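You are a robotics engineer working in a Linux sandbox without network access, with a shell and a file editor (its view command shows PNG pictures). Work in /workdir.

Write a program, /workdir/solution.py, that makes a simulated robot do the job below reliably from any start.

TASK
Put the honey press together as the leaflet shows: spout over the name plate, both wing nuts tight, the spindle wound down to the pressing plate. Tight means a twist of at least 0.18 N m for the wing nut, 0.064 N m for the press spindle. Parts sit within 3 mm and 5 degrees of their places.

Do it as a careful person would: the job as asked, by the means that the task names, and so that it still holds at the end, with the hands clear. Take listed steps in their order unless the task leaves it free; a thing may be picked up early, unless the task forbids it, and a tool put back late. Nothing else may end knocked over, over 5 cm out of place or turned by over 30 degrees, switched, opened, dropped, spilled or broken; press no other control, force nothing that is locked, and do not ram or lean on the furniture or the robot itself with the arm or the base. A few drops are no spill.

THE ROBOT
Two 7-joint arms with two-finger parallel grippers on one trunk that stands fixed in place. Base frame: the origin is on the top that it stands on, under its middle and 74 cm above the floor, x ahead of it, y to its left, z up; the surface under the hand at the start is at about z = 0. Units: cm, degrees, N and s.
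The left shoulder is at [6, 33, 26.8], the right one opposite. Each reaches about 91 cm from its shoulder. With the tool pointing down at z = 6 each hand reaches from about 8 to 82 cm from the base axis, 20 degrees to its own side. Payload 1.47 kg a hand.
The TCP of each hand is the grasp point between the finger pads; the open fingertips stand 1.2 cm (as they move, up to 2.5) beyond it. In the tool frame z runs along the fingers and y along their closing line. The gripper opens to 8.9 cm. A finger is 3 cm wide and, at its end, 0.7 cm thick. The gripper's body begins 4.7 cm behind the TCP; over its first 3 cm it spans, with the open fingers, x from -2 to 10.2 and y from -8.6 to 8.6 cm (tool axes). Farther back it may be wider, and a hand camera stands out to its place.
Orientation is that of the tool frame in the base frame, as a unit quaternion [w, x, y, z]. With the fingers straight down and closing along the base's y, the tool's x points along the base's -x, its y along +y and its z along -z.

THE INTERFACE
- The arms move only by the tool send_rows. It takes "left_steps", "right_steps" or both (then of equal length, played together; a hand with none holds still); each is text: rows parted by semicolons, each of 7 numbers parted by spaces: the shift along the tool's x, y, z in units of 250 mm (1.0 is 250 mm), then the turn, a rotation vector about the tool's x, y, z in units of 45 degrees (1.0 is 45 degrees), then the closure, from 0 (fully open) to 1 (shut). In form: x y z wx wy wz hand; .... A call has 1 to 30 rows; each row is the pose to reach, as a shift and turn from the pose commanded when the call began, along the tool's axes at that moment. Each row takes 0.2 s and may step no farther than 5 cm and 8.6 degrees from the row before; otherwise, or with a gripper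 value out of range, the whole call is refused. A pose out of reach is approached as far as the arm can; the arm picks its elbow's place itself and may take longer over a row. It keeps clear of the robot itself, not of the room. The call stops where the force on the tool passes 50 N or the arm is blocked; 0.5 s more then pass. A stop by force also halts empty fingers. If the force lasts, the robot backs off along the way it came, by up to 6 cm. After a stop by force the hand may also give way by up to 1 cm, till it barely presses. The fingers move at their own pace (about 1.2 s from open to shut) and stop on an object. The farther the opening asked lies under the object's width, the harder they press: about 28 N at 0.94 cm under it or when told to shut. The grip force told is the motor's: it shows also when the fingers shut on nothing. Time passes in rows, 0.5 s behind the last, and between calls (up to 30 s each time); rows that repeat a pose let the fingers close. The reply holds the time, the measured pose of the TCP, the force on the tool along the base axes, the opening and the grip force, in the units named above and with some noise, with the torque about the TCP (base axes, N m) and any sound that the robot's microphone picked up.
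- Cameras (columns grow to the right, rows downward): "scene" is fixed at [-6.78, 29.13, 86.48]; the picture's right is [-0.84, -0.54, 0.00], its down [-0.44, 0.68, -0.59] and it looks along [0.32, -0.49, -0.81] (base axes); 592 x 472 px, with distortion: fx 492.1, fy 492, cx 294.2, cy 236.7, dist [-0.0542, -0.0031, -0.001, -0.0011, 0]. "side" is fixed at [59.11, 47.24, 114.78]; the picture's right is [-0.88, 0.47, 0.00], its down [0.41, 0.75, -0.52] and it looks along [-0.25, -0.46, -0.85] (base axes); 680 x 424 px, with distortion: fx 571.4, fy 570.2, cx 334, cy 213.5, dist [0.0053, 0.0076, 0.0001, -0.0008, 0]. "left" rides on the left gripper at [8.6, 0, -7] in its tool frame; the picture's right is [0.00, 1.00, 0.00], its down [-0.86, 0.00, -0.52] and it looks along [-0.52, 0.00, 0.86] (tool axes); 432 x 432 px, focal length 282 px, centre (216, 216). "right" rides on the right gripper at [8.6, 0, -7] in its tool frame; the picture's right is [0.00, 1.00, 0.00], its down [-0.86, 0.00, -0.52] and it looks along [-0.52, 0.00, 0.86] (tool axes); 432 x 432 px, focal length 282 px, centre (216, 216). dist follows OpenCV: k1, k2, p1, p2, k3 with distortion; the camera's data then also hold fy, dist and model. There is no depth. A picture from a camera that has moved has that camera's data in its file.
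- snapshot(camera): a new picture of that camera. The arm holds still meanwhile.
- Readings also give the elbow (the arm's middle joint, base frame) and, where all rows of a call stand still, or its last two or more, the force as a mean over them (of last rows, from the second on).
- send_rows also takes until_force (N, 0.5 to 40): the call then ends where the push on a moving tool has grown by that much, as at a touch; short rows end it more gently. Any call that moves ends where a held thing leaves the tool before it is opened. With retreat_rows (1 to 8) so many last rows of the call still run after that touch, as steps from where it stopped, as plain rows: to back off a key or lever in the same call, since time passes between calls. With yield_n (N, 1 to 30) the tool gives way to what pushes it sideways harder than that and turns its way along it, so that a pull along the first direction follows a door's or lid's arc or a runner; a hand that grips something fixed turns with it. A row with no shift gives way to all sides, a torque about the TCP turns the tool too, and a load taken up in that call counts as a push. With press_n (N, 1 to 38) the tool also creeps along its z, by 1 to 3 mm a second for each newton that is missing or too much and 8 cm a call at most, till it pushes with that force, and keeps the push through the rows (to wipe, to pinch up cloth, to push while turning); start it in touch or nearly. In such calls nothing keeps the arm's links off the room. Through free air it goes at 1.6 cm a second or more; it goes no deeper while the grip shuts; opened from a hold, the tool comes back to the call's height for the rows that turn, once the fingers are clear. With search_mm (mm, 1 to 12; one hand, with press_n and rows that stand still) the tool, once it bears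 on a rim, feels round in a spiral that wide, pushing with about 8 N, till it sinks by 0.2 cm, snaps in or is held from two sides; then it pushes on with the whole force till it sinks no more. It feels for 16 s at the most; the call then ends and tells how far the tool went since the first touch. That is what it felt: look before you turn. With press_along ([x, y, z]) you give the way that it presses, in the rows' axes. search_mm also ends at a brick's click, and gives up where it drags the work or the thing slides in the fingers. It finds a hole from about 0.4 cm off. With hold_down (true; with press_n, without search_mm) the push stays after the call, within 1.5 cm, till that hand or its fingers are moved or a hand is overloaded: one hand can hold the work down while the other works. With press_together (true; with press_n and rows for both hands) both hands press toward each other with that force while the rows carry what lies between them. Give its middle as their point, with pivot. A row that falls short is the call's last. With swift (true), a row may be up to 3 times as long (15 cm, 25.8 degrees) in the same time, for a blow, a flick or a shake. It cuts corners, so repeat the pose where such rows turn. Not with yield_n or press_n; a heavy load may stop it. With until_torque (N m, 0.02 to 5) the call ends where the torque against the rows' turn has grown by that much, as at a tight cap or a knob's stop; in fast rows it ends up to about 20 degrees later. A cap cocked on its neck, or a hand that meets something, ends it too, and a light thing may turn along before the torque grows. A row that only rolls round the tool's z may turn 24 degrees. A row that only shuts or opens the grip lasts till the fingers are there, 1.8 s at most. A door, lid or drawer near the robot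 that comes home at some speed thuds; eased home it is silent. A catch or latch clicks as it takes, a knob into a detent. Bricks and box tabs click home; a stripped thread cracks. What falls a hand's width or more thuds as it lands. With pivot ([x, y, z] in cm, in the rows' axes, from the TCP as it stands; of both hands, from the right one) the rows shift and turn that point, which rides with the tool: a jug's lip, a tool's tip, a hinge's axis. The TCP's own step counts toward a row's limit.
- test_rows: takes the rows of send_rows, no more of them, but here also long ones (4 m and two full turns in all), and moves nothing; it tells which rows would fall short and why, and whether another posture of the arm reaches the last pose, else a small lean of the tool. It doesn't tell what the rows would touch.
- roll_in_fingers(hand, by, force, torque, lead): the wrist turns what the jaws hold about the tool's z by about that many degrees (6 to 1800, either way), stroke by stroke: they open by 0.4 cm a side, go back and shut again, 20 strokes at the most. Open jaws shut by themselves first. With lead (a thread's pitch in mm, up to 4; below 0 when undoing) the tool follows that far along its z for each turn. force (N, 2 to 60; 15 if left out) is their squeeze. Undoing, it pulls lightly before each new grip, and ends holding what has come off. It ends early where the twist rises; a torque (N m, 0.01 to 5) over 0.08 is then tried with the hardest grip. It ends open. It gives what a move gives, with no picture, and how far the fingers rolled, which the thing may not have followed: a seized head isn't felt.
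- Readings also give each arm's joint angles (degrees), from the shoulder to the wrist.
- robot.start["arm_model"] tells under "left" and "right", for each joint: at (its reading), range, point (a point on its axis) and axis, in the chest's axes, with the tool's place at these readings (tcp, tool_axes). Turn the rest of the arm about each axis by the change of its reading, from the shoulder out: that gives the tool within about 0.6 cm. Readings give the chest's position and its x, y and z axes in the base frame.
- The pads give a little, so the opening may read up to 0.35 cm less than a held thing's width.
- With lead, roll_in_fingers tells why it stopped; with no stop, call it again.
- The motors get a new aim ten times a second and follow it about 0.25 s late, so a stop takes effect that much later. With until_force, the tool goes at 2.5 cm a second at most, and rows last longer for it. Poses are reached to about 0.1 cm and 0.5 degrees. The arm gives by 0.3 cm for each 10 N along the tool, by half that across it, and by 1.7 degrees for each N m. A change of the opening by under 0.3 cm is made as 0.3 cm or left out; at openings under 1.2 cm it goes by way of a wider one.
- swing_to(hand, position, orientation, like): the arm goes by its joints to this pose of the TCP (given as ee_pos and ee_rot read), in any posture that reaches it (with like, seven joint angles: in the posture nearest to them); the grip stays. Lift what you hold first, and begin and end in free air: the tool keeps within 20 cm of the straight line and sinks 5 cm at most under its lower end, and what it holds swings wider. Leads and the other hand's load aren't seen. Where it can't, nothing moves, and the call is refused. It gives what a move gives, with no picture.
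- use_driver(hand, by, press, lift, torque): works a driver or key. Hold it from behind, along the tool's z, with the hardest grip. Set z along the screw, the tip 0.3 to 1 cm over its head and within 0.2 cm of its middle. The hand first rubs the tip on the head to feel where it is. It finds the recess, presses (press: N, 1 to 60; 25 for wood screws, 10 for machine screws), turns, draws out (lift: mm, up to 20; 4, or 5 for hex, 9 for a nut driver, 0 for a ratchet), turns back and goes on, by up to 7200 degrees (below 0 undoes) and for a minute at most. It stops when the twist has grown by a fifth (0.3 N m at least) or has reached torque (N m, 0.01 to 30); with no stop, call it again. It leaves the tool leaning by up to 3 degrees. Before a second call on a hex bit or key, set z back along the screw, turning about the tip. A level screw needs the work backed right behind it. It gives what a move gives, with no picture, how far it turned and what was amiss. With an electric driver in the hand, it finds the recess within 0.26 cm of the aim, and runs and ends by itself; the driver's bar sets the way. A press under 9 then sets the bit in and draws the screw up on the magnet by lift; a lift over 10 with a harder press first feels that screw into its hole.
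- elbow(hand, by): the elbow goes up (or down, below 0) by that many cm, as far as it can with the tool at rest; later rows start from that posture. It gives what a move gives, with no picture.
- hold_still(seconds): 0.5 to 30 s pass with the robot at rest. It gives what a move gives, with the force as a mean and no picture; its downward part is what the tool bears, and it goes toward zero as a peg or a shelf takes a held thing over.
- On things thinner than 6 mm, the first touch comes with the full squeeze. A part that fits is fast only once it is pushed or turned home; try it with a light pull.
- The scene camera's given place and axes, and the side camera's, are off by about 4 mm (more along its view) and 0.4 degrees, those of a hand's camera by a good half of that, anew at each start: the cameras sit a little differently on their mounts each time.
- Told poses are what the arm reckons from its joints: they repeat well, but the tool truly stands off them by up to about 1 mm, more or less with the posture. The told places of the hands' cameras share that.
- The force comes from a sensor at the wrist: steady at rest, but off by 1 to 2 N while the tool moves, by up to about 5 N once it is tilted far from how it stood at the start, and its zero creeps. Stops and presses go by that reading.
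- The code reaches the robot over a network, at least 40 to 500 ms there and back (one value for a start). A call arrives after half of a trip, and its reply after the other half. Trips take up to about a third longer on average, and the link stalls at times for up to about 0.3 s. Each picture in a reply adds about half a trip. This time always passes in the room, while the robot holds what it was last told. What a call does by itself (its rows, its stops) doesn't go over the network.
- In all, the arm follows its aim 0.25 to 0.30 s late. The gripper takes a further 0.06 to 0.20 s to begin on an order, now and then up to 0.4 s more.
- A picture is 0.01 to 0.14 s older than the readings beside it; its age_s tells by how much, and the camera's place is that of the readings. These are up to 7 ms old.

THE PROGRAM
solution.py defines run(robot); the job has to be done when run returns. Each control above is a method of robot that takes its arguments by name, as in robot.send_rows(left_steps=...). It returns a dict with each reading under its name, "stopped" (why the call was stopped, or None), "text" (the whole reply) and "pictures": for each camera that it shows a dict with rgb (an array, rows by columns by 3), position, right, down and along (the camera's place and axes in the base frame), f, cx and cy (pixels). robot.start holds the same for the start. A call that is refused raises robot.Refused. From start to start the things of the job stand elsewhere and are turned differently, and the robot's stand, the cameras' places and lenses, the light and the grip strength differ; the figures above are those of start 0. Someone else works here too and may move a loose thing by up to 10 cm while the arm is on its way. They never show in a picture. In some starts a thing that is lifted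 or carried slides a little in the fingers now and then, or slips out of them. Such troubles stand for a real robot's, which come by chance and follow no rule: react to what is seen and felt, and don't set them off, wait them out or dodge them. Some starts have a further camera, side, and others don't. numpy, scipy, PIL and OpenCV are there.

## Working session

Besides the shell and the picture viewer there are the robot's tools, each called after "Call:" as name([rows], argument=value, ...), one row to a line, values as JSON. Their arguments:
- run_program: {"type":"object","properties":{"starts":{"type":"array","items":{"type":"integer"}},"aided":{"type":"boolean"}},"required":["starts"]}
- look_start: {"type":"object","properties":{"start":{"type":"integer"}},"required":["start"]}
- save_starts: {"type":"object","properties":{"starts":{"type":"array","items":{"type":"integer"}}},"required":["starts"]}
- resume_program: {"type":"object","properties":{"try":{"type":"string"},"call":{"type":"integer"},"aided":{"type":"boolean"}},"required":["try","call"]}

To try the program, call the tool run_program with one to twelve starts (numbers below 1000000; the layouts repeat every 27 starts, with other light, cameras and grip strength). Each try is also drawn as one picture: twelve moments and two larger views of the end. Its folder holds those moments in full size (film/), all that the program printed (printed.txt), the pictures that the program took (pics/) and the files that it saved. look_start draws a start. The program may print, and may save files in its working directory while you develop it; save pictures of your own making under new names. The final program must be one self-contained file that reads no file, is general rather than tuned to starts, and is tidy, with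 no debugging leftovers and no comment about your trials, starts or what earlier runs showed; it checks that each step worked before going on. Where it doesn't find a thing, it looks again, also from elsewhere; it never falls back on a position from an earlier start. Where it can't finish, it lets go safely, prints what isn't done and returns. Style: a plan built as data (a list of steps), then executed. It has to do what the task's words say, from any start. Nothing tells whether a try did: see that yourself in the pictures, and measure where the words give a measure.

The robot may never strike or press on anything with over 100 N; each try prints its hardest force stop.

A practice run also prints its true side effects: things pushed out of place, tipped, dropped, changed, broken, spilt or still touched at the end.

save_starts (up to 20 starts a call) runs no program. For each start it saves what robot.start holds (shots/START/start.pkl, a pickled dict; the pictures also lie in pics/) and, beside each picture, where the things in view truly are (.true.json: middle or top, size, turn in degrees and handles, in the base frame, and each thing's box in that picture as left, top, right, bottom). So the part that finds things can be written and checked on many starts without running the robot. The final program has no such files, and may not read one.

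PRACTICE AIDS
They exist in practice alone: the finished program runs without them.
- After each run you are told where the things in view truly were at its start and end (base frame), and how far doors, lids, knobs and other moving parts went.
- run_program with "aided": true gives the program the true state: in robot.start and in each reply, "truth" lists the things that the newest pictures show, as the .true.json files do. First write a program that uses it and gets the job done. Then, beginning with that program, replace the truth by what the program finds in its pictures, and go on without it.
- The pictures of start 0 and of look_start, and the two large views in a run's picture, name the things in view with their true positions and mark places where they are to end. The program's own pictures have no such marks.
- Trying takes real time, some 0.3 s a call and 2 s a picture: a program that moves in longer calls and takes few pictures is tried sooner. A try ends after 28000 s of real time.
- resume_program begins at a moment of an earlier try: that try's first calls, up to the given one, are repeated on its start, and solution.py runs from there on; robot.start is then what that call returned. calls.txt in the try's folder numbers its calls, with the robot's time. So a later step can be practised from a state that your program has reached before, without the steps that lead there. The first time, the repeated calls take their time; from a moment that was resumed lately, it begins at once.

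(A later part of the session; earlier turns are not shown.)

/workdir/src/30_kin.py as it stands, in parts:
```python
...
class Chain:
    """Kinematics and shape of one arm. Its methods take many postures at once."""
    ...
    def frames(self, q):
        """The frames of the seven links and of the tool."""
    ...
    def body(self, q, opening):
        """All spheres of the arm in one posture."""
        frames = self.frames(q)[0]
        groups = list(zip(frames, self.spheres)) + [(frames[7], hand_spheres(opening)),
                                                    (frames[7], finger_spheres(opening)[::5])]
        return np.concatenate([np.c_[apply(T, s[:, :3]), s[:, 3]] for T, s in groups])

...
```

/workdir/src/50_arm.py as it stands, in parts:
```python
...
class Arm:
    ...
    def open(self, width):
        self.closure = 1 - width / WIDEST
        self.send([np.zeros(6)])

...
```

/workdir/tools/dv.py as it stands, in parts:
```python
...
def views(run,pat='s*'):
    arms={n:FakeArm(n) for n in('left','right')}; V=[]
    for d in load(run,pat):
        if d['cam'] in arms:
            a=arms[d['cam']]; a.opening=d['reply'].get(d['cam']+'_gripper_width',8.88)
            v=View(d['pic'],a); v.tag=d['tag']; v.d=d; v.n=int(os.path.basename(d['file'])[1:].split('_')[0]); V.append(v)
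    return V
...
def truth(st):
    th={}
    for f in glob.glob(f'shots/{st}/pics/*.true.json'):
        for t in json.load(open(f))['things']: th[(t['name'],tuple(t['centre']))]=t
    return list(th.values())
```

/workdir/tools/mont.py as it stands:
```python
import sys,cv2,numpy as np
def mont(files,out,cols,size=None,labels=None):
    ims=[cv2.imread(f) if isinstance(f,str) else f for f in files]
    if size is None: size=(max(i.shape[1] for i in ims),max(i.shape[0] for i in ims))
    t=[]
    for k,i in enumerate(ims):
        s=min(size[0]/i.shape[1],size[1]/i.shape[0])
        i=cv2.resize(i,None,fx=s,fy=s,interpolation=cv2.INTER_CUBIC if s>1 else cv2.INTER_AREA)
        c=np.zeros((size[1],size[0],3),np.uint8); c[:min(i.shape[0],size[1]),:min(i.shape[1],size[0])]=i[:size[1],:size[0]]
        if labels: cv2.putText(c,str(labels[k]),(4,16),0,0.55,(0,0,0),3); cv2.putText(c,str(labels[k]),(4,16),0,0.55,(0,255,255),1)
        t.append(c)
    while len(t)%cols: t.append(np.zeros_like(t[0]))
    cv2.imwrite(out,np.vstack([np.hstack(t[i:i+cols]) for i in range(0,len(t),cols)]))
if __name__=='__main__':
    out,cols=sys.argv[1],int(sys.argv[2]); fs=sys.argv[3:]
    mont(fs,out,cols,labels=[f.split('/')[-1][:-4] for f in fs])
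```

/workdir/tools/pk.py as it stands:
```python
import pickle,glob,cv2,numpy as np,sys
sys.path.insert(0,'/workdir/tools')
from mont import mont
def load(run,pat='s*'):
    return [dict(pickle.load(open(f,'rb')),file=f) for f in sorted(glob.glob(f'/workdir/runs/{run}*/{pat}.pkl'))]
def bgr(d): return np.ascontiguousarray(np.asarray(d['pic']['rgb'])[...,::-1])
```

```bash
cd /workdir && cat src/40_vision.py src/50_arm.py dev/aid.py tools/dv.py
```

```text
# ---------------------------------------------------------------------------- pictures

def pick_up(image, pixels):
    """The image's values at an array of pixel places, which has three axes."""
    pixels = np.float32(pixels)
    return cv2.remap(image, pixels[..., 0], pixels[..., 1], cv2.INTER_LINEAR, borderMode=cv2.BORDER_REPLICATE)


class View:
    """A picture from a hand camera, with the place that it was taken from."""

    def __init__(self, picture, arm):
        self.arm, self.opening = arm, arm.opening
        self.rgb = np.float32(picture['rgb'])
        axes = Rotation.from_matrix(np.array([picture['right'], picture['down'], picture['along']]).T).as_matrix()
        self.told = pose(picture['position'], axes)
        self.tool = self.told @ inverse(CAMERA)
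        self.focal, self.middle = picture['f'], np.array([picture['cx'], picture['cy']]) - 0.5
        self.size = np.array(self.rgb.shape[1::-1])
        smooth = cv2.GaussianBlur(self.rgb, (0, 0), 0.6)
        smooth /= np.median(smooth.reshape(-1, 3), 0).clip(70)
        self.contrast = smooth @ np.float32([[0.2, 0.9, 0.3], [0.3, -0.9, 0.3], [0.15, 0, -0.6]])

    @property
    def camera(self):
        return self.told @ nudge(self.arm.mount)

    def pixels(self, points):
        """Where points given in the camera's frame show."""
        return self.focal * points[..., :2] / np.maximum(points[..., 2:], 1e-3) + self.middle

    def project(self, points):
        return self.pixels(apply(inverse(self.camera), points))

    def inside(self, pixels, rim=2):
        return np.all((pixels > rim) & (pixels < self.size - 1 - rim), -1)

    def ground(self, pixels, z):
        """The points at height z that show at these pixels."""
        pixels, camera = np.asarray(pixels, float), self.camera
        rays = np.concatenate([(pixels - self.middle) / self.focal, np.ones_like(pixels[..., :1])], -1) @ camera[:3, :3].T
        return camera[:3, 3] + rays * (z - camera[2, 3]) / np.minimum(rays[..., 2:], -1e-3)

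    def outline(self, solids, T, others=(), step=5):
        """Visible edge points of solids at T (camera frame): in their frame, as pixels, their normals."""
        eye = inverse(T)[:3, 3]
        spacing = step * max(np.linalg.norm(eye), 8) / self.focal
        points, tangents = map(np.concatenate, zip(*[solid.edges(eye, spacing) for solid in solids]))
        seen = apply(T, points)
        keep = self.inside(self.pixels(seen), 4) & (seen[:, 2] > 2)
        for solid in solids:
            keep[keep] = ~solid.hides(eye, points[keep])
        camera = self.camera
        for solid in [*others, *placed(hand_solids(self.opening), self.tool)]:
            keep[keep] = ~solid.hides(camera[:3, 3], apply(camera, seen[keep]))
        pixels = self.pixels(seen[keep])
        along = unit(self.pixels(apply(T, points[keep] + 0.01 * tangents[keep])) - pixels)
        return points[keep], pixels, along[:, ::-1] * [1, -1]

    def nearest_edges(self, pixels, normals, reach):
        """How far along each normal the likeliest edge lies, and how clear it is (0 to 1)."""
        steps = np.arange(-reach - 1, reach + 1.01, 0.5)
        line = pixels[:, None] + normals[:, None] * steps[:, None]
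        aside = (normals[:, ::-1] * [1, -1])[:, None]
        profile = sum(pick_up(self.contrast, line + k * aside) for k in (-1.5, 0, 1.5)) / 3
        strength = np.linalg.norm(profile[:, 2:] - profile[:, :-2], axis=2)
        before, here, after = strength[:, :-2], strength[:, 1:-1], strength[:, 2:]
        offsets = steps[2:-2]
        merit = np.where((here >= before) & (here > after), here / (here + 0.05), 0) * np.exp(-(offsets / reach) ** 2)
        best = np.arange(len(pixels)), merit.argmax(1)
        bend = np.minimum(before[best] - 2 * here[best] + after[best], -1e-6)
        offset = offsets[best[1]] + np.clip(0.25 * (before[best] - after[best]) / bend, -0.5, 0.5)
        return offset, np.where(merit[best] > 0, np.clip((here[best] - 0.012) / 0.03, 0, 1), 0)


@dataclass
class Fit:
    values: np.ndarray
    support: float      # share of the model's visible edge points that lie on an edge
    count: int
    spread: np.ndarray
    pose: np.ndarray = None


def fit_edges(sights, leeway, reaches):
    """Finds the values that lay models on the edges of pictures.

    A sight is (view, solids, place, others): place(values) is the solids' pose in the camera's
    frame, and others may hide them. leeway tells how far from zero each value is likely to be.
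    """
    leeway = np.array(leeway, float)
    values, count = np.zeros(len(leeway)), 0
    support, matrix = 0.0, np.eye(len(leeway))
    for reach in reaches:
        slopes, misses, clear = [], [], []
        for view, solids, place, others in sights:
            points, pixels, normals = view.outline(solids, place(values), others)
            if len(points) < 4:
                continue
            miss, clearness = view.nearest_edges(pixels, normals, reach)
            moved = [view.pixels(apply(place(values + step), points)) - pixels for step in np.diag(leeway) * 1e-3]
            slopes.append(np.sum(np.array(moved) * normals, 2).T * 1e3)
            misses.append(miss)
            clear.append(clearness)
        if not slopes:
            return Fit(values, 0.0, 0, leeway)
        slope, miss, clearness = map(np.concatenate, (slopes, misses, clear))
        step = np.zeros(len(leeway))
        for scale in (reach / 2, reach / 3, reach / 4):
            weight = clearness / (1 + ((miss - slope @ step) / scale) ** 2) ** 2 / max(scale, 1) ** 2
            matrix = slope.T @ (slope * weight[:, None]) + np.eye(len(leeway))
            step = np.linalg.solve(matrix, slope.T @ (weight * miss) - values / leeway)
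        values = values + step * leeway
        support, count = np.mean(clearness * (np.abs(miss - slope @ step) < 1)), len(miss)
    return Fit(values, support, count, np.sqrt(np.diag(np.linalg.inv(matrix))) * leeway)


def fit_pose(views, solids, guess, leeway, reaches=(8, 5, 3, 2, 2), others=(), held=False):
    """Refines a pose, given in the base frame or, if held, in the tool's.

    leeway has six values: shifts and turns along the guess's own axes.
    """
    def sight(view):
        start = inverse(view.camera) @ (view.tool @ guess if held else guess)
        return view, solids, lambda values: start @ nudge(values), others

    fit = fit_edges([sight(view) for view in views], np.maximum(leeway, 1e-4), reaches)
    fit.pose = guess @ nudge(fit.values)
    return fit


# ---------------------------------------------------------------------------- driving the arms

class Arm:
    """One arm with its gripper and camera."""

    def __init__(self, robot, side, readings):
        self.robot, self.side, self.readings = robot, side, readings
        self.chain = Chain(robot.start['arm_model'][side], np.array(robot.start['chest position']))
        self.closure = 1 - self.reading('gripper_width') / WIDEST
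        self.mount = np.zeros(6)

    def reading(self, name):
        return np.array(self.readings[f'{self.side}_{name}'], float)

    @property
    def tool(self):
        w, x, y, z = self.reading('ee_rot')
        return pose(self.reading('ee_pos'), Rotation.from_quat([x, y, z, w]).as_matrix())

    @property
    def joints(self):
        return self.reading('joint angles')

    @property
    def opening(self):
        return float(self.reading('gripper_width'))

    def call(self, control, **arguments):
        try:
            reply = getattr(self.robot, control)(**arguments)
        except self.robot.Refused as refusal:
            raise Setback(f'{control} was refused: {refusal}') from None
        self.readings.update(reply)
        return reply

    def send(self, rows, **options):
        """Sends rows, each a shift and a rotation vector along the tool's axes."""
        text = '; '.join(' '.join(f'{v:.5f}' for v in [*(row[:3] / 25), *(row[3:] / 45), np.clip(self.closure, 0, 1)])
                         for row in rows)
        return self.call('send_rows', **{f'{self.side}_steps': text}, **options)

    def glide(self, goal, step=3.0, **options):
        """Moves straight toward the goal; gives the last reply, which may tell of a stop."""
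        while True:
            move = difference(self.tool, goal)
            count = max(1, math.ceil(max(np.linalg.norm(move[:3]) / step, np.linalg.norm(move[3:]) / 8)))
            rows = [move * k / count for k in range(1, min(count, 30) + 1)]
            aim = self.tool @ nudge(rows[-1])
            reply = self.send(rows, **options)
            if count <= 30 or reply['stopped'] or apart(self.tool, aim)[0] > 1 or apart(self.tool, aim)[1] > 3:
                return reply

    def move(self, goal, step=3.0, exact=False):
        """Moves straight to the goal, and with exact corrects what is left over."""
        for _ in range(4):
            reply = self.glide(goal, step)
            distance, angle = apart(self.tool, goal)
            if reply['stopped']:
                raise Setback(f'the {self.side} arm was stopped: {reply["stopped"]}')
            if distance < (0.03 if exact else 0.3) and angle < (0.25 if exact else 1.2):
                return
        if distance > 0.3 or angle > 1.2:
            raise Setback(f'the {self.side} arm fell short')

    def swing(self, posture):
        """Goes by the joints to a posture, in pieces short enough to keep near a straight line."""
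        start = self.joints
        path = self.chain.frames(np.linspace(start, posture, 21))[:, 7]
        chord = np.linspace(path[0, :3, 3], path[-1, :3, 3], 21)
        if np.linalg.norm(path[:, :3, 3] - chord, axis=1).max() > 14 or path[:, 2, 3].min() < chord[:, 2].min() - 3:
            self.swing((start + posture) / 2)
            return self.swing(posture)
        x, y, z, w = Rotation.from_matrix(path[-1, :3, :3]).as_quat()
        reply = self.call('swing_to', hand=self.side, position=path[-1, :3, 3].tolist(),
                          orientation=[w, x, y, z], like=posture.tolist())
        if reply['stopped'] or np.abs(self.joints - posture).max() > 12:
            raise Setback(f'the {self.side} arm did not reach its posture')

    def open(self, width):
        self.closure = 1 - width / WIDEST
        self.send([np.zeros(6)])

    def rest(self, seconds=0.5):
        self.call('hold_still', seconds=seconds)


# ---- development helpers
import pickle, time, re
np.set_printoptions(precision=2, suppress=True, linewidth=170)
class Spy:
    """Logs calls and stores pictures with readings."""
    def __init__(s, robot):
        s._r = robot; s.start = robot.start; s.Refused = robot.Refused; s.n = 0; s.last = dict(robot.start); s.tag = ''; s.quiet = False; s.extra = {}
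    def __getattr__(s, fn):
        def f(**kw):
            r = getattr(s._r, fn)(**kw); s.n += 1
            s.last.update({k: v for k, v in r.items() if k != 'pictures'})
            if fn == 'snapshot':
                pickle.dump({'pic': r['pictures'][kw['camera']], 'tag': s.tag, 'cam': kw['camera'], 'extra': s.extra, 'reply': {k: v for k, v in s.last.items() if k not in ('pictures', 'arm_model')}}, open('s%04d_%s.pkl' % (s.n, s.tag), 'wb'))
                return r
            side = kw.get('hand') or ('left' if 'left_steps' in kw else 'right')
            odd = [l for l in r['text'].split('\n') if l and not re.match(r'(time|left_|right_|chest|stops so far|hardest press|(left|right) joints allow)', l)]
            opts = {k: v for k, v in kw.items() if 'steps' not in k and k not in ('position', 'orientation', 'like', 'hand')}
            if 'time' in r and (not s.quiet or odd or r['stopped']):
                print('  #%d t%.0f %s %s %s p%s F%s T%s w%.2f g%.0f' % (s.n, r['time'], fn, side[0], opts or '', r[side + '_ee_pos'], r[side + '_force'], r[side + '_ft_torque'], r[side + '_gripper_width'], r[side + '_grasp_force']),
                      ('dq %.1f' % np.abs(np.array(kw['like']) - r[side + '_joint angles']).max()) if 'like' in kw else '', ('STOP ' + str(r['stopped'])) if r['stopped'] else '', ' | '.join(odd))
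            return r
        return f
NAMES = {'drip pan': 'pan', 'comb basket': 'basket', 'pressing plate': 'plate', 'cross bar': 'bar', 'wing nut': 'nut', 'press spindle': 'spindle', 'spindle rest': 'rest', 'honey press frame': 'frame', 'honey press leaflet': 'leaflet'}
def true_pose(t):
    k = NAMES[t['name']]; c = t['centre']; yaw = t['yaw']
    if k == 'frame': return standing(c[0], c[1], 0, yaw + 90)
    if k == 'leaflet': return standing(c[0], c[1], 0, yaw + 90) @ shift(-9.65)
    if k == 'pan': return standing(c[0], c[1], c[2] - 1.5, yaw - 90) @ shift(-1.5)
    return standing(*c, yaw) @ turn('x', t['tilt']) @ shift(z=-t['size'][2] / 2)
def true_world(things):
    W = {}
    for t in things:
        if t['name'] in NAMES: W.setdefault(NAMES[t['name']], []).append(true_pose(t))
    return W
import glob,json,sys,os
os.chdir('/workdir'); sys.path.insert(0,'/workdir/tools')
exec(''.join(open(f).read() for f in sorted(glob.glob('/workdir/src/*.py')))+open('/workdir/dev/aid.py').read())
from pk import load,bgr
from mont import mont
class FakeArm:
    def __init__(s,side): s.side=side; s.mount=np.zeros(6); s.opening=8.88
def views(run,pat='s*'):
    arms={n:FakeArm(n) for n in('left','right')}; V=[]
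    for d in load(run,pat):
        if d['cam'] in arms:
            a=arms[d['cam']]; a.opening=d['reply'].get(d['cam']+'_gripper_width',8.88)
            v=View(d['pic'],a); v.tag=d['tag']; v.d=d; v.n=int(os.path.basename(d['file'])[1:].split('_')[0]); V.append(v)
    return V
def overlay(v,items,size=600,pad=12,crop=True):
    px=[v.outline(s,inverse(v.camera)@T,step=3)[1] for s,T in items]
    A=np.concatenate(px) if px else []
    if crop and len(A): c=(A.min(0)+A.max(0))/2; h=(A.max(0)-A.min(0)).max()/2+pad
    else: c=v.middle; h=216
    k=size/(2*h); M=np.array([[k,0,size/2-k*c[0]],[0,k,size/2-k*c[1]]])
    im=cv2.warpAffine(np.uint8(v.rgb[...,::-1]),M,(size,size),flags=cv2.INTER_CUBIC)
    for j,P in enumerate(px):
        for p in P@M[:,:2].T+M[:,2]: cv2.circle(im,(int(p[0]*16),int(p[1]*16)),14,[(255,0,0),(255,0,255),(0,255,0)][j%3],-1,cv2.LINE_AA,4)
    return im
def truth(st):
    th={}
    for f in glob.glob(f'shots/{st}/pics/*.true.json'):
        for t in json.load(open(f))['things']: th[(t['name'],tuple(t['centre']))]=t
    return list(th.values())
```

```bash
cd /workdir && cat tools/mont.py tools/pk.py tools/summ.py; python3 - <<'E'
exec(open('tools/dv.py').read())
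for t in truth(0): print(t)
E
ls runs/004_start0 runs/004_start0/pics | head -80; cat runs/004_start0/printed.txt | tail -30
```

```text
import sys,cv2,numpy as np
def mont(files,out,cols,size=None,labels=None):
    ims=[cv2.imread(f) if isinstance(f,str) else f for f in files]
    if size is None: size=(max(i.shape[1] for i in ims),max(i.shape[0] for i in ims))
    t=[]
    for k,i in enumerate(ims):
        s=min(size[0]/i.shape[1],size[1]/i.shape[0])
        i=cv2.resize(i,None,fx=s,fy=s,interpolation=cv2.INTER_CUBIC if s>1 else cv2.INTER_AREA)
        c=np.zeros((size[1],size[0],3),np.uint8); c[:min(i.shape[0],size[1]),:min(i.shape[1],size[0])]=i[:size[1],:size[0]]
        if labels: cv2.putText(c,str(labels[k]),(4,16),0,0.55,(0,0,0),3); cv2.putText(c,str(labels[k]),(4,16),0,0.55,(0,255,255),1)
        t.append(c)
    while len(t)%cols: t.append(np.zeros_like(t[0]))
    cv2.imwrite(out,np.vstack([np.hstack(t[i:i+cols]) for i in range(0,len(t),cols)]))
if __name__=='__main__':
    out,cols=sys.argv[1],int(sys.argv[2]); fs=sys.argv[3:]
    mont(fs,out,cols,labels=[f.split('/')[-1][:-4] for f in fs])
import pickle,glob,cv2,numpy as np,sys
sys.path.insert(0,'/workdir/tools')
from mont import mont
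def load(run,pat='s*'):
    return [dict(pickle.load(open(f,'rb')),file=f) for f in sorted(glob.glob(f'/workdir/runs/{run}*/{pat}.pkl'))]
def bgr(d): return np.ascontiguousarray(np.asarray(d['pic']['rgb'])[...,::-1])
import json,glob,pickle,sys
for s in range(27):
    th={}
    for f in glob.glob(f'shots/{s}/pics/*.true.json'):
        for t in json.load(open(f))['things']:
            th[(t['name'],tuple(t['centre']))]=t
    st=pickle.load(open(f'shots/{s}/start.pkl','rb'))
    print('==',s,list(st['pictures']),'L',st['left_ee_pos'],'R',st['right_ee_pos'],'chest',st['chest position'], 'scene',st['pictures']['scene']['position'])
    for k in sorted(th):
        t=th[k]; print('   %-20s'%t['name'],t['centre'],t['size'],t['yaw'],t['tilt'])
{'name': 'drip pan', 'centre': [20.1, 10.4, 1.5], 'size': [11.6, 14.6, 3.0], 'yaw': 114.0, 'tilt': 0, 'foot_top_z': [0.0, 3.0]}
{'name': 'comb basket', 'centre': [26.6, -36.8, 4.0], 'size': [8.6, 8.6, 8.0], 'yaw': 175.0, 'tilt': 0, 'foot_top_z': [0.0, 8.0]}
{'name': 'pressing plate', 'centre': [38.5, -33.1, 2.4], 'size': [7.8, 7.8, 4.8], 'yaw': -133.0, 'tilt': 0, 'foot_top_z': [0.0, 4.8]}
{'name': 'cross bar', 'centre': [44.2, 7.6, 1.2], 'size': [19.4, 3.0, 2.4], 'yaw': 81.0, 'tilt': 0, 'foot_top_z': [0.0, 2.4], 'box': [139, 92, 340, 155]}
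{'name': 'wing nut', 'centre': [36.3, 8.3, 0.9], 'size': [4.0, 1.8, 2.2], 'yaw': -5.0, 'tilt': 90, 'foot_top_z': [0.0, 1.8], 'box': [234, 0, 265, 55]}
{'name': 'wing nut', 'centre': [38.0, -23.3, 0.9], 'size': [4.0, 1.8, 2.2], 'yaw': -21.0, 'tilt': 90, 'foot_top_z': [0.0, 1.8]}
{'name': 'press spindle', 'centre': [18.7, -15.6, 1.7], 'size': [5.0, 5.0, 9.2], 'yaw': 1.0, 'tilt': 75, 'foot_top_z': [-3.0, 6.3]}
{'name': 'honey press leaflet', 'centre': [61.2, -9.3, 13.3], 'size': [42.0, 19.3, 26.5], 'yaw': -89.0, 'tilt': 0, 'foot_top_z': [0.0, 26.5], 'box': [0, 188, 301, 432]}
{'name': 'spindle rest', 'centre': [46.2, -13.5, 2.0], 'size': [14.0, 4.4, 4.0], 'yaw': -90.0, 'tilt': 0, 'foot_top_z': [0.0, 4.0], 'box': [0, 121, 108, 172]}
{'name': 'honey press frame', 'centre': [33.0, -10.5, 8.0], 'size': [20.0, 13.5, 16.0], 'yaw': -90.0, 'tilt': 0, 'foot_top_z': [0.0, 16.0], 'box': [0, 0, 151, 76]}
{'name': 'feed lid', 'centre': [41.5, 39.0, 5.0], 'size': [12.5, 12.5, 10.0], 'yaw': 90.0, 'tilt': 0, 'foot_top_z': [0.0, 10.0]}
{'name': 'cone strainer', 'centre': [27.0, 39.5, 4.0], 'size': [9.4, 9.4, 8.0], 'yaw': -90.0, 'tilt': 0, 'foot_top_z': [0.0, 8.0]}
runs/004_start0:
calls.txt
film
film.png
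pics
printed.txt
s001_nut.pkl
s002_nut.pkl
s003_nut.pkl
s004_nut.pkl
s005_bar.pkl
s006_bar.pkl
s007_pan.pkl
s008_pan.pkl
s009_spin.pkl
s010_spin.pkl
s011_frame.pkl
s012_frame.pkl
s013_post.pkl
s014_post.pkl
s015_post.pkl
s016_basket.pkl
s017_basket.pkl
s018_plate.pkl
s019_plate.pkl
s020_rest.pkl
s021_hand.pkl
s022_hand.pkl
s023_hand.pkl
s024_shut.pkl
s025_hand.pkl
s026_.pkl
s027_.pkl
solution.py

runs/004_start0/pics:
000_left.json
000_left.png
000_right.json
000_right.png
000_scene.json
000_scene.png
000_side.json
000_side.png
007_left.json
007_left.png
012_left.json
012_left.png
017_left.json
017_left.png
022_left.json
022_left.png
027_left.json
027_left.png
033_left.json
033_left.png
038_left.json
038_left.png
043_left.json
043_left.png
048_left.json
048_left.png
053_left.json
053_left.png
060_right.json
060_right.png
065_right.json
065_right.png
070_right.json
070_right.png
075_right.json
075_right.png
079_right.json
079_right.png
084_right.json
084_right.png
089_right.json
089_right.png
094_right.json
094_right.png
>> send_rows {} real 1.3 pics [] stopped None
>> send_rows {} real 0.9 pics [] stopped None
>> snapshot {'camera': 'right'} real 0.5 pics ['right'] stopped None
>> send_rows {} real 1.1 pics [] stopped None
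>> send_rows {} real 1.2 pics [] stopped None
>> send_rows {} real 1.5 pics [] stopped None
>> snapshot {'camera': 'right'} real 0.5 pics ['right'] stopped None
>> send_rows {} real 1.2 pics [] stopped None
>> send_rows {} real 1.7 pics [] stopped None
>> send_rows {} real 1.7 pics [] stopped None
>> snapshot {'camera': 'right'} real 0.5 pics ['right'] stopped None
>> send_rows {} real 1.6 pics [] stopped None
>> send_rows {} real 1.3 pics [] stopped None
>> send_rows {} real 0.9 pics [] stopped None
>> snapshot {'camera': 'right'} real 0.5 pics ['right'] stopped None
>> send_rows {} real 1.1 pics [] stopped None
>> send_rows {} real 1.0 pics [] stopped None
>> send_rows {} real 1.6 pics [] stopped None
>> send_rows {} real 1.6 pics [] stopped None
>> snapshot {'camera': 'left'} real 0.5 pics ['left'] stopped None
>> send_rows {} real 1.6 pics [] stopped None
>> snapshot {'camera': 'left'} real 0.5 pics ['left'] stopped None
>> send_rows {} real 1.3 pics [] stopped None
>> send_rows {} real 1.0 pics [] stopped None
>> snapshot {'camera': 'left'} real 0.5 pics ['left'] stopped None
>> snapshot {'camera': 'right'} real 0.5 pics ['right'] stopped None
>> send_rows {} real 1.8 pics [] stopped None
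>> snapshot {'camera': 'left'} real 0.5 pics ['left'] stopped None
>> snapshot {'camera': 'scene'} real 0.9 pics ['scene'] stopped None
>> snapshot {'camera': 'side'} real 1.0 pics ['side'] stopped None
```

View /workdir/start0/pics/000_scene.png

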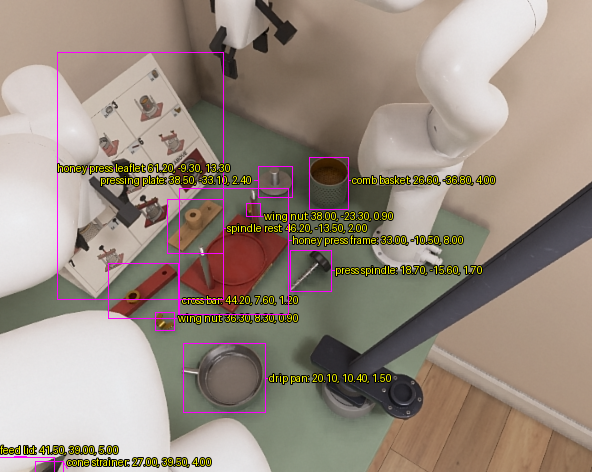

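View /workdir/start0/pics/000_side.png

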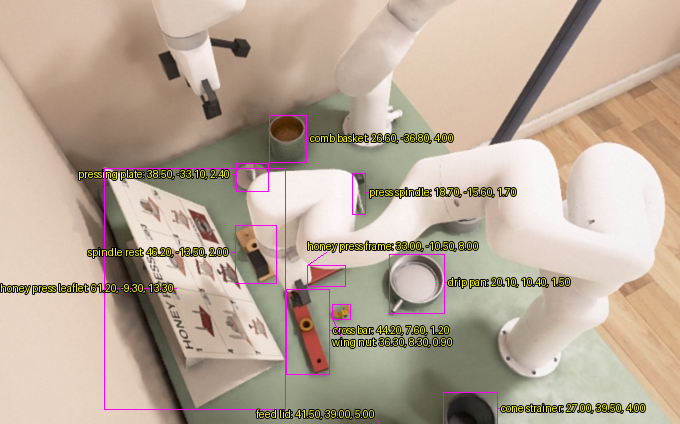

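```bash
cd /workdir && python3 - <<'E'
exec(open('tools/dv.py').read())
V=views('004')
ims=[]
for v in V:
    if v.tag in('spin','plate','nut','bar'):
        ims.append(np.uint8(v.rgb[...,::-1]))
mont(ims,'tmp/a.png',4,size=(432,432))
import pickle
st=pickle.load(open('shots/0/start.pkl','rb'))
print(st['arm_model']['right']['range'], st['arm_model']['right']['axis'], st['arm_model']['left']['axis'])
print(st.keys())
print(st['text'])
E
```

```text
[[-175.0, 175.0], [-116.0, 118.0], [-175.0, 175.0], [-3.0, 181.0], [-175.0, 175.0], [-95.0, 178.0], [-175.0, 175.0]] [[0.0, 0.0, 1.0], [0.8392, 0.5439, 0.0], [-0.2576, 0.3975, 0.8807], [0.259, 0.9065, -0.3334], [0.9331, -0.324, -0.1562], [0.3282, 0.9446, 0.0009], [0.0035, -0.0003, -1.0]] [[0.0, 0.0, -1.0], [0.465, 0.8853, 0.0], [-0.0471, 0.0248, -0.9986], [0.5687, 0.8225, -0.0065], [-0.7339, 0.511, 0.4476], [0.5714, 0.8207, -0.0001], [-0.0001, 0.0001, 1.0]]
dict_keys(['stopped', 'text', 'time', 'left_ee_pos', 'left_ee_rot', 'left_force', 'left_ft_torque', 'left_gripper_width', 'left_grasp_force', 'left_joint angles', 'left_elbow', 'right_ee_pos', 'right_ee_rot', 'right_force', 'right_ft_torque', 'right_gripper_width', 'right_grasp_force', 'right_joint angles', 'right_elbow', 'chest position', 'chest axes', 'pictures', 'arm_model'])
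time: 0.0
left_ee_pos: [45.96, 5.5, 22.7]
left_ee_rot: [0.0, 0.0, 1.0, 0.0]
left_force: [0.0, 0.0, 0.0]
left_ft_torque: [0.0, 0.0, 0.0]
left_gripper_width: 8.88
left_grasp_force: 0.2
left_joint angles: [27.7, 3.1, 7.0, 113.6, -0.4, 63.4, -145.2]
left_elbow: [11.7, 29.28, 55.79]
right_ee_pos: [44.49, -33.61, 31.57]
right_ee_rot: [0.002, 0.001, 1.0, 0.0]
right_force: [0.0, 0.0, 0.0]
right_ft_torque: [0.0, 0.0, 0.0]
right_gripper_width: 8.88
right_grasp_force: 0.1
right_joint angles: [-57.1, -28.3, 44.7, 120.4, 19.8, 80.8, 160.9]
right_elbow: [3.31, -22.12, 54.4]
chest position: [-0.0, 0.01, 26.8]
chest axes: [[1.0, 0.0, 0.0], [0.0, 1.0, 0.0], [0.0, 0.0, 1.0]]
```

View /workdir/tmp/a.png

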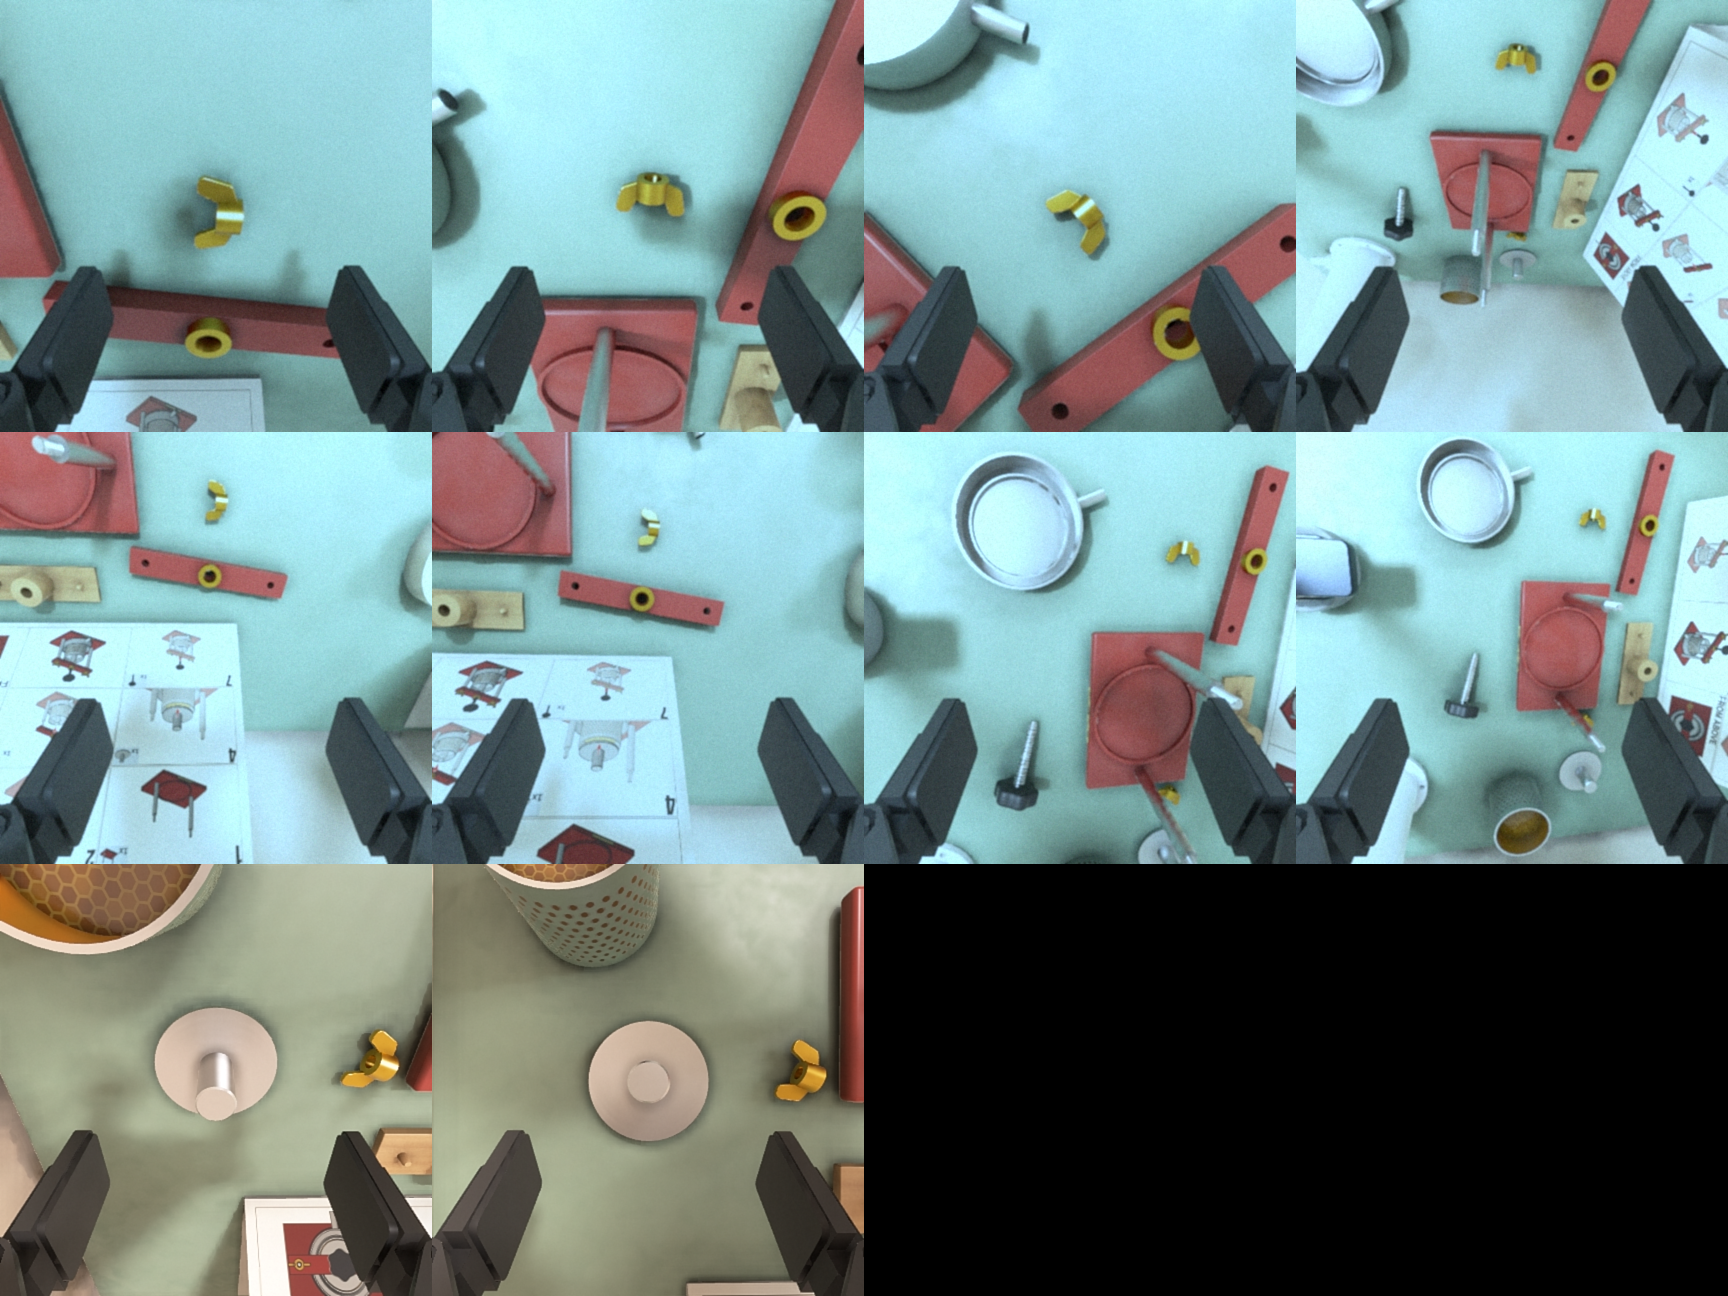

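```bash
cd /workdir && python3 - <<'E'
exec(open('tools/dv.py').read())
import pickle
st=pickle.load(open('shots/0/start.pkl','rb'))
for side in('left','right'):
    c=Chain(st['arm_model'][side],np.array(st['chest position']))
    for q in ([90,0,-90,100,0,80,0],[90,0,-90,110,0,70,0],[70,0,-90,110,0,70,0],[0,0,0,100,0,80,0],[-30,0,0,110,0,70,0],[90,0,-85,120,0,60,0],[45,0,-85,115,0,65,0]):
        F=c.frames(np.array(q,float))[0]; B=c.body(np.array(q,float),8.88)
        print(side,q,F[7,:3,3],F[7,:3,2],F[7,:3,0],'y',(B[:,1]-B[:,3]).min().round(1),(B[:,1]+B[:,3]).max().round(1), 'x',(B[:,0]-B[:,3]).min().round(1),(B[:,0]+B[:,3]).max().round(1))
for s in range(27):
    st=pickle.load(open(f'shots/{s}/start.pkl','rb'))
    print(s,st['left_joint angles'],st['left_ee_pos'],st['right_joint angles'],st['right_ee_pos'],st['chest position'],np.array(st['arm_model']['right']['point'][0]))
E
```

```text
left [90, 0, -90, 100, 0, 80, 0] [53.93 33.01 33.1 ] [ 0.  0. -1.] [1. 0. 0.] y 23.8 44.8 x -6.8 65.4
left [90, 0, -90, 110, 0, 70, 0] [53.69 33.01 26.99] [ 0.  0. -1.] [1. 0. 0.] y 23.8 44.8 x -6.8 65.2
left [70, 0, -90, 110, 0, 70, 0] [50.81 49.32 26.99] [ 0.  0. -1.] [0.94 0.34 0.  ] y 25.5 58.0 x -6.3 61.8
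left [0, 0, 0, 100, 0, 80, 0] [53.93 33.01 33.1 ] [ 0.  0. -1.] [1. 0. 0.] y 20.2 44.8 x 0.7 65.4
left [-30, 0, 0, 110, 0, 70, 0] [47.3  56.85 26.99] [ 0.  0. -1.] [0.87 0.5  0.  ] y 21.3 65.0 x -0.0 57.6
left [90, 0, -85, 120, 0, 60, 0] [52.21 28.97 21.01] [ 0. -0. -1.] [ 1.   -0.09  0.  ] y 19.8 44.3 x -6.8 63.7
left [45, 0, -85, 115, 0, 65, 0] [42.13 63.33 23.97] [ 0.  0. -1.] [0.77 0.64 0.  ] y 22.6 71.7 x -4.5 51.6
right [90, 0, -90, 100, 0, 80, 0] [ 53.93 -32.99  33.1 ] [ 0.  0. -1.] [1. 0. 0.] y -44.8 -23.8 x -6.8 65.4
right [90, 0, -90, 110, 0, 70, 0] [ 53.69 -32.99  26.99] [ 0.  0. -1.] [1. 0. 0.] y -44.8 -23.8 x -6.8 65.2
right [70, 0, -90, 110, 0, 70, 0] [ 50.81 -49.3   26.99] [ 0. -0. -1.] [ 0.94 -0.34  0.  ] y -58.0 -25.5 x -6.3 61.8
right [0, 0, 0, 100, 0, 80, 0] [ 53.93 -32.99  33.1 ] [ 0.  0. -1.] [1. 0. 0.] y -44.8 -20.2 x 0.7 65.4
right [-30, 0, 0, 110, 0, 70, 0] [ 47.3  -56.83  26.99] [ 0. -0. -1.] [ 0.87 -0.5   0.  ] y -65.0 -21.3 x -0.0 57.6
right [90, 0, -85, 120, 0, 60, 0] [ 52.21 -28.95  21.01] [ 0.  0. -1.] [1.   0.09 0.  ] y -44.3 -19.8 x -6.8 63.7
right [45, 0, -85, 115, 0, 65, 0] [ 42.13 -63.31  23.97] [ 0. -0. -1.] [ 0.77 -0.64  0.  ] y -71.7 -22.5 x -4.5 51.6
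0 [27.7, 3.1, 7.0, 113.6, -0.4, 63.4, -145.2] [45.96, 5.5, 22.7] [-57.1, -28.3, 44.7, 120.4, 19.8, 80.8, 160.9] [44.49, -33.61, 31.57] [-0.0, 0.01, 26.8] [  6. -33.   0.]
1 [26.8, -2.9, 4.4, 114.8, 0.1, 67.9, -148.9] [45.39, 9.06, 26.06] [-54.2, -32.8, 42.3, 119.1, 21.3, 86.6, 161.9] [42.5, -31.21, 34.05] [-0.01, -0.02, 26.81] [  6. -33.   0.]
2 [24.4, 7.3, 15.4, 93.8, -2.0, 79.2, -139.9] [46.27, 0.89, 31.68] [-61.4, -27.2, 42.9, 115.1, 18.2, 85.9, 156.8] [44.16, -36.95, 34.76] [-0.02, 0.0, 26.8] [  6. -33.   0.]
3 [35.4, 15.5, 8.8, 97.7, -2.5, 67.0, -135.0] [46.05, -4.61, 22.72] [-54.7, -62.1, 28.5, 148.2, 25.0, 90.6, 139.9] [28.4, -36.58, 27.32] [-0.0, -0.01, 26.79] [  6. -33.   0.]
4 [10.0, 21.7, 28.0, 85.5, -10.3, 75.4, -141.0] [54.52, 2.21, 26.38] [-61.8, -22.2, 44.4, 123.7, 15.9, 73.3, 155.5] [45.23, -40.22, 27.9] [-0.01, -0.0, 26.8] [  6. -33.   0.]
5 [34.4, -13.7, -9.4, 121.8, -2.3, 71.8, -153.9] [43.27, 16.38, 28.43] [34.8, -17.7, -12.3, 128.1, -4.0, 69.3, -155.6] [42.13, -19.16, 26.7] [-0.0, 0.01, 26.81] [  6. -33.   0.]
6 [25.3, 6.8, 13.4, 103.3, -1.6, 70.0, -140.8] [46.25, 1.56, 26.26] [-61.1, -25.7, 39.6, 119.8, 16.2, 81.0, 152.9] [43.43, -40.9, 32.17] [0.0, -0.0, 26.8] [  6. -33.   0.]
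7 [25.0, 9.2, 16.2, 90.2, -2.6, 80.9, -138.5] [46.31, -0.38, 32.51] [-57.8, -48.8, 29.3, 135.9, 21.6, 89.1, 142.2] [32.91, -39.02, 31.5] [-0.01, 0.02, 26.79] [  6. -33.   0.]
8 [39.6, -13.4, -1.6, 120.1, -0.4, 73.3, -141.8] [38.36, 7.88, 29.42] [19.5, -24.5, -3.1, 131.7, -1.3, 72.9, -162.9] [39.9, -23.39, 28.22] [0.01, 0.01, 26.78] [  6. -33.   0.]
9 [45.9, 7.8, 5.7, 89.8, -0.8, 82.5, -128.3] [38.49, -7.21, 33.64] [-54.2, -40.9, 28.5, 131.1, 18.2, 86.4, 146.9] [35.59, -39.88, 32.5] [-0.0, -0.01, 26.81] [  6. -33.   0.]
10 [35.3, 15.8, 9.2, 97.3, -2.7, 67.1, -134.7] [46.03, -4.87, 22.7] [105.4, -45.9, -84.2, 109.2, -46.4, 80.7, -146.7] [54.98, -33.09, 22.69] [-0.0, 0.0, 26.8] [  6. -33.   0.]
11 [32.5, -9.2, 7.4, 114.8, 1.2, 74.2, -140.5] [38.86, 4.89, 30.06] [-60.8, -23.3, 46.6, 115.5, 16.9, 81.4, 160.7] [46.19, -35.88, 32.64] [0.02, 0.01, 26.81] [  6. -33.   0.]
12 [31.3, 10.8, 10.7, 85.4, -2.0, 84.0, -138.0] [46.24, -1.52, 34.08] [-56.5, -37.1, 30.2, 123.0, 17.6, 90.1, 148.4] [37.32, -39.74, 35.7] [-0.02, 0.01, 26.79] [  6. -33.   0.]
13 [30.8, 8.8, 9.5, 98.5, -1.5, 72.8, -139.4] [46.26, -0.27, 27.56] [-60.6, -33.5, 48.9, 127.9, 25.3, 77.0, 157.0] [43.38, -33.04, 27.55] [-0.01, -0.02, 26.8] [  6. -33.   0.]
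14 [42.7, 5.4, 7.4, 95.2, -0.7, 79.5, -129.8] [38.74, -5.61, 32.12] [105.5, -46.4, -85.1, 110.3, -47.2, 79.5, -146.2] [54.96, -33.09, 21.63] [0.01, -0.0, 26.79] [  6. -33.   0.]
15 [31.5, 14.2, 12.0, 99.5, -3.2, 66.5, -135.4] [46.2, -3.53, 22.79] [-50.0, -62.2, 19.2, 148.0, 17.0, 92.7, 140.0] [25.43, -38.68, 29.17] [0.01, 0.01, 26.81] [  6. -33.   0.]
16 [39.9, -12.9, -1.5, 113.8, -0.3, 79.1, -141.5] [38.46, 7.5, 32.99] [-50.7, -37.4, 41.7, 135.3, 24.7, 75.8, 158.1] [40.09, -32.27, 26.18] [-0.0, 0.0, 26.8] [  6. -33.   0.]
17 [25.3, 10.1, 16.7, 89.5, -2.9, 80.9, -137.7] [46.25, -1.06, 32.3] [-52.5, -59.9, 17.7, 139.8, 15.4, 98.6, 139.0] [25.17, -38.84, 33.65] [-0.0, 0.01, 26.8] [  6. -33.   0.]
18 [40.0, -12.3, -1.2, 111.9, -0.3, 80.3, -141.2] [38.52, 7.07, 33.79] [-46.4, -36.1, 42.0, 130.2, 23.8, 79.3, 165.0] [40.7, -28.32, 28.65] [-0.01, 0.01, 26.79] [  6. -33.   0.]
19 [45.5, 6.6, 5.3, 91.7, -0.6, 81.7, -129.1] [38.63, -6.44, 33.36] [-56.9, -32.1, 21.9, 122.6, 11.4, 87.6, 141.6] [35.33, -47.43, 35.75] [-0.0, 0.02, 26.8] [  6. -33.   0.]
20 [21.1, 16.5, 19.5, 83.5, -5.5, 80.8, -139.3] [50.42, -0.57, 30.98] [-66.3, -64.1, 35.8, 138.9, 32.1, 98.7, 136.6] [31.18, -34.16, 30.4] [-0.0, -0.0, 26.79] [  6. -33.   0.]
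21 [27.4, -3.8, 3.2, 114.9, 0.2, 68.9, -149.5] [45.25, 9.71, 26.56] [19.8, -25.0, -3.4, 127.8, -1.5, 77.1, -163.0] [39.84, -23.59, 30.82] [-0.01, -0.01, 26.8] [  6. -33.   0.]
22 [25.8, 16.9, 17.3, 82.6, -5.0, 81.3, -136.9] [48.88, -2.84, 31.11] [-57.7, -38.8, 25.2, 142.6, 16.2, 74.1, 137.8] [33.12, -46.34, 25.67] [-0.01, -0.0, 26.79] [  6. -33.   0.]
23 [30.6, 11.4, 11.8, 96.1, -2.4, 72.8, -137.1] [46.21, -2.18, 27.05] [-57.9, -33.0, 32.7, 120.3, 17.1, 88.4, 150.0] [39.43, -40.23, 35.61] [0.01, -0.0, 26.79] [  6. -33.   0.]
24 [39.8, -13.0, -1.5, 117.3, -0.3, 75.6, -141.5] [38.44, 7.54, 30.87] [19.7, -26.7, -4.4, 128.9, -2.0, 77.7, -163.8] [39.26, -24.56, 30.94] [-0.01, -0.02, 26.79] [  6. -33.   0.]
25 [29.7, 17.6, 11.8, 90.4, -3.7, 72.3, -137.9] [49.4, -2.9, 25.5] [-54.5, -24.0, 15.7, 118.1, 6.3, 85.0, 139.3] [35.66, -53.21, 35.67] [-0.0, -0.0, 26.8] [  6. -33.   0.]
26 [48.5, 6.3, 1.8, 91.0, -0.2, 82.7, -129.7] [38.67, -6.11, 34.05] [-75.4, -35.9, 2.6, 129.6, 1.5, 86.3, 106.6] [15.29, -60.88, 34.46] [-0.01, 0.01, 26.8] [  6. -33.   0.]
```

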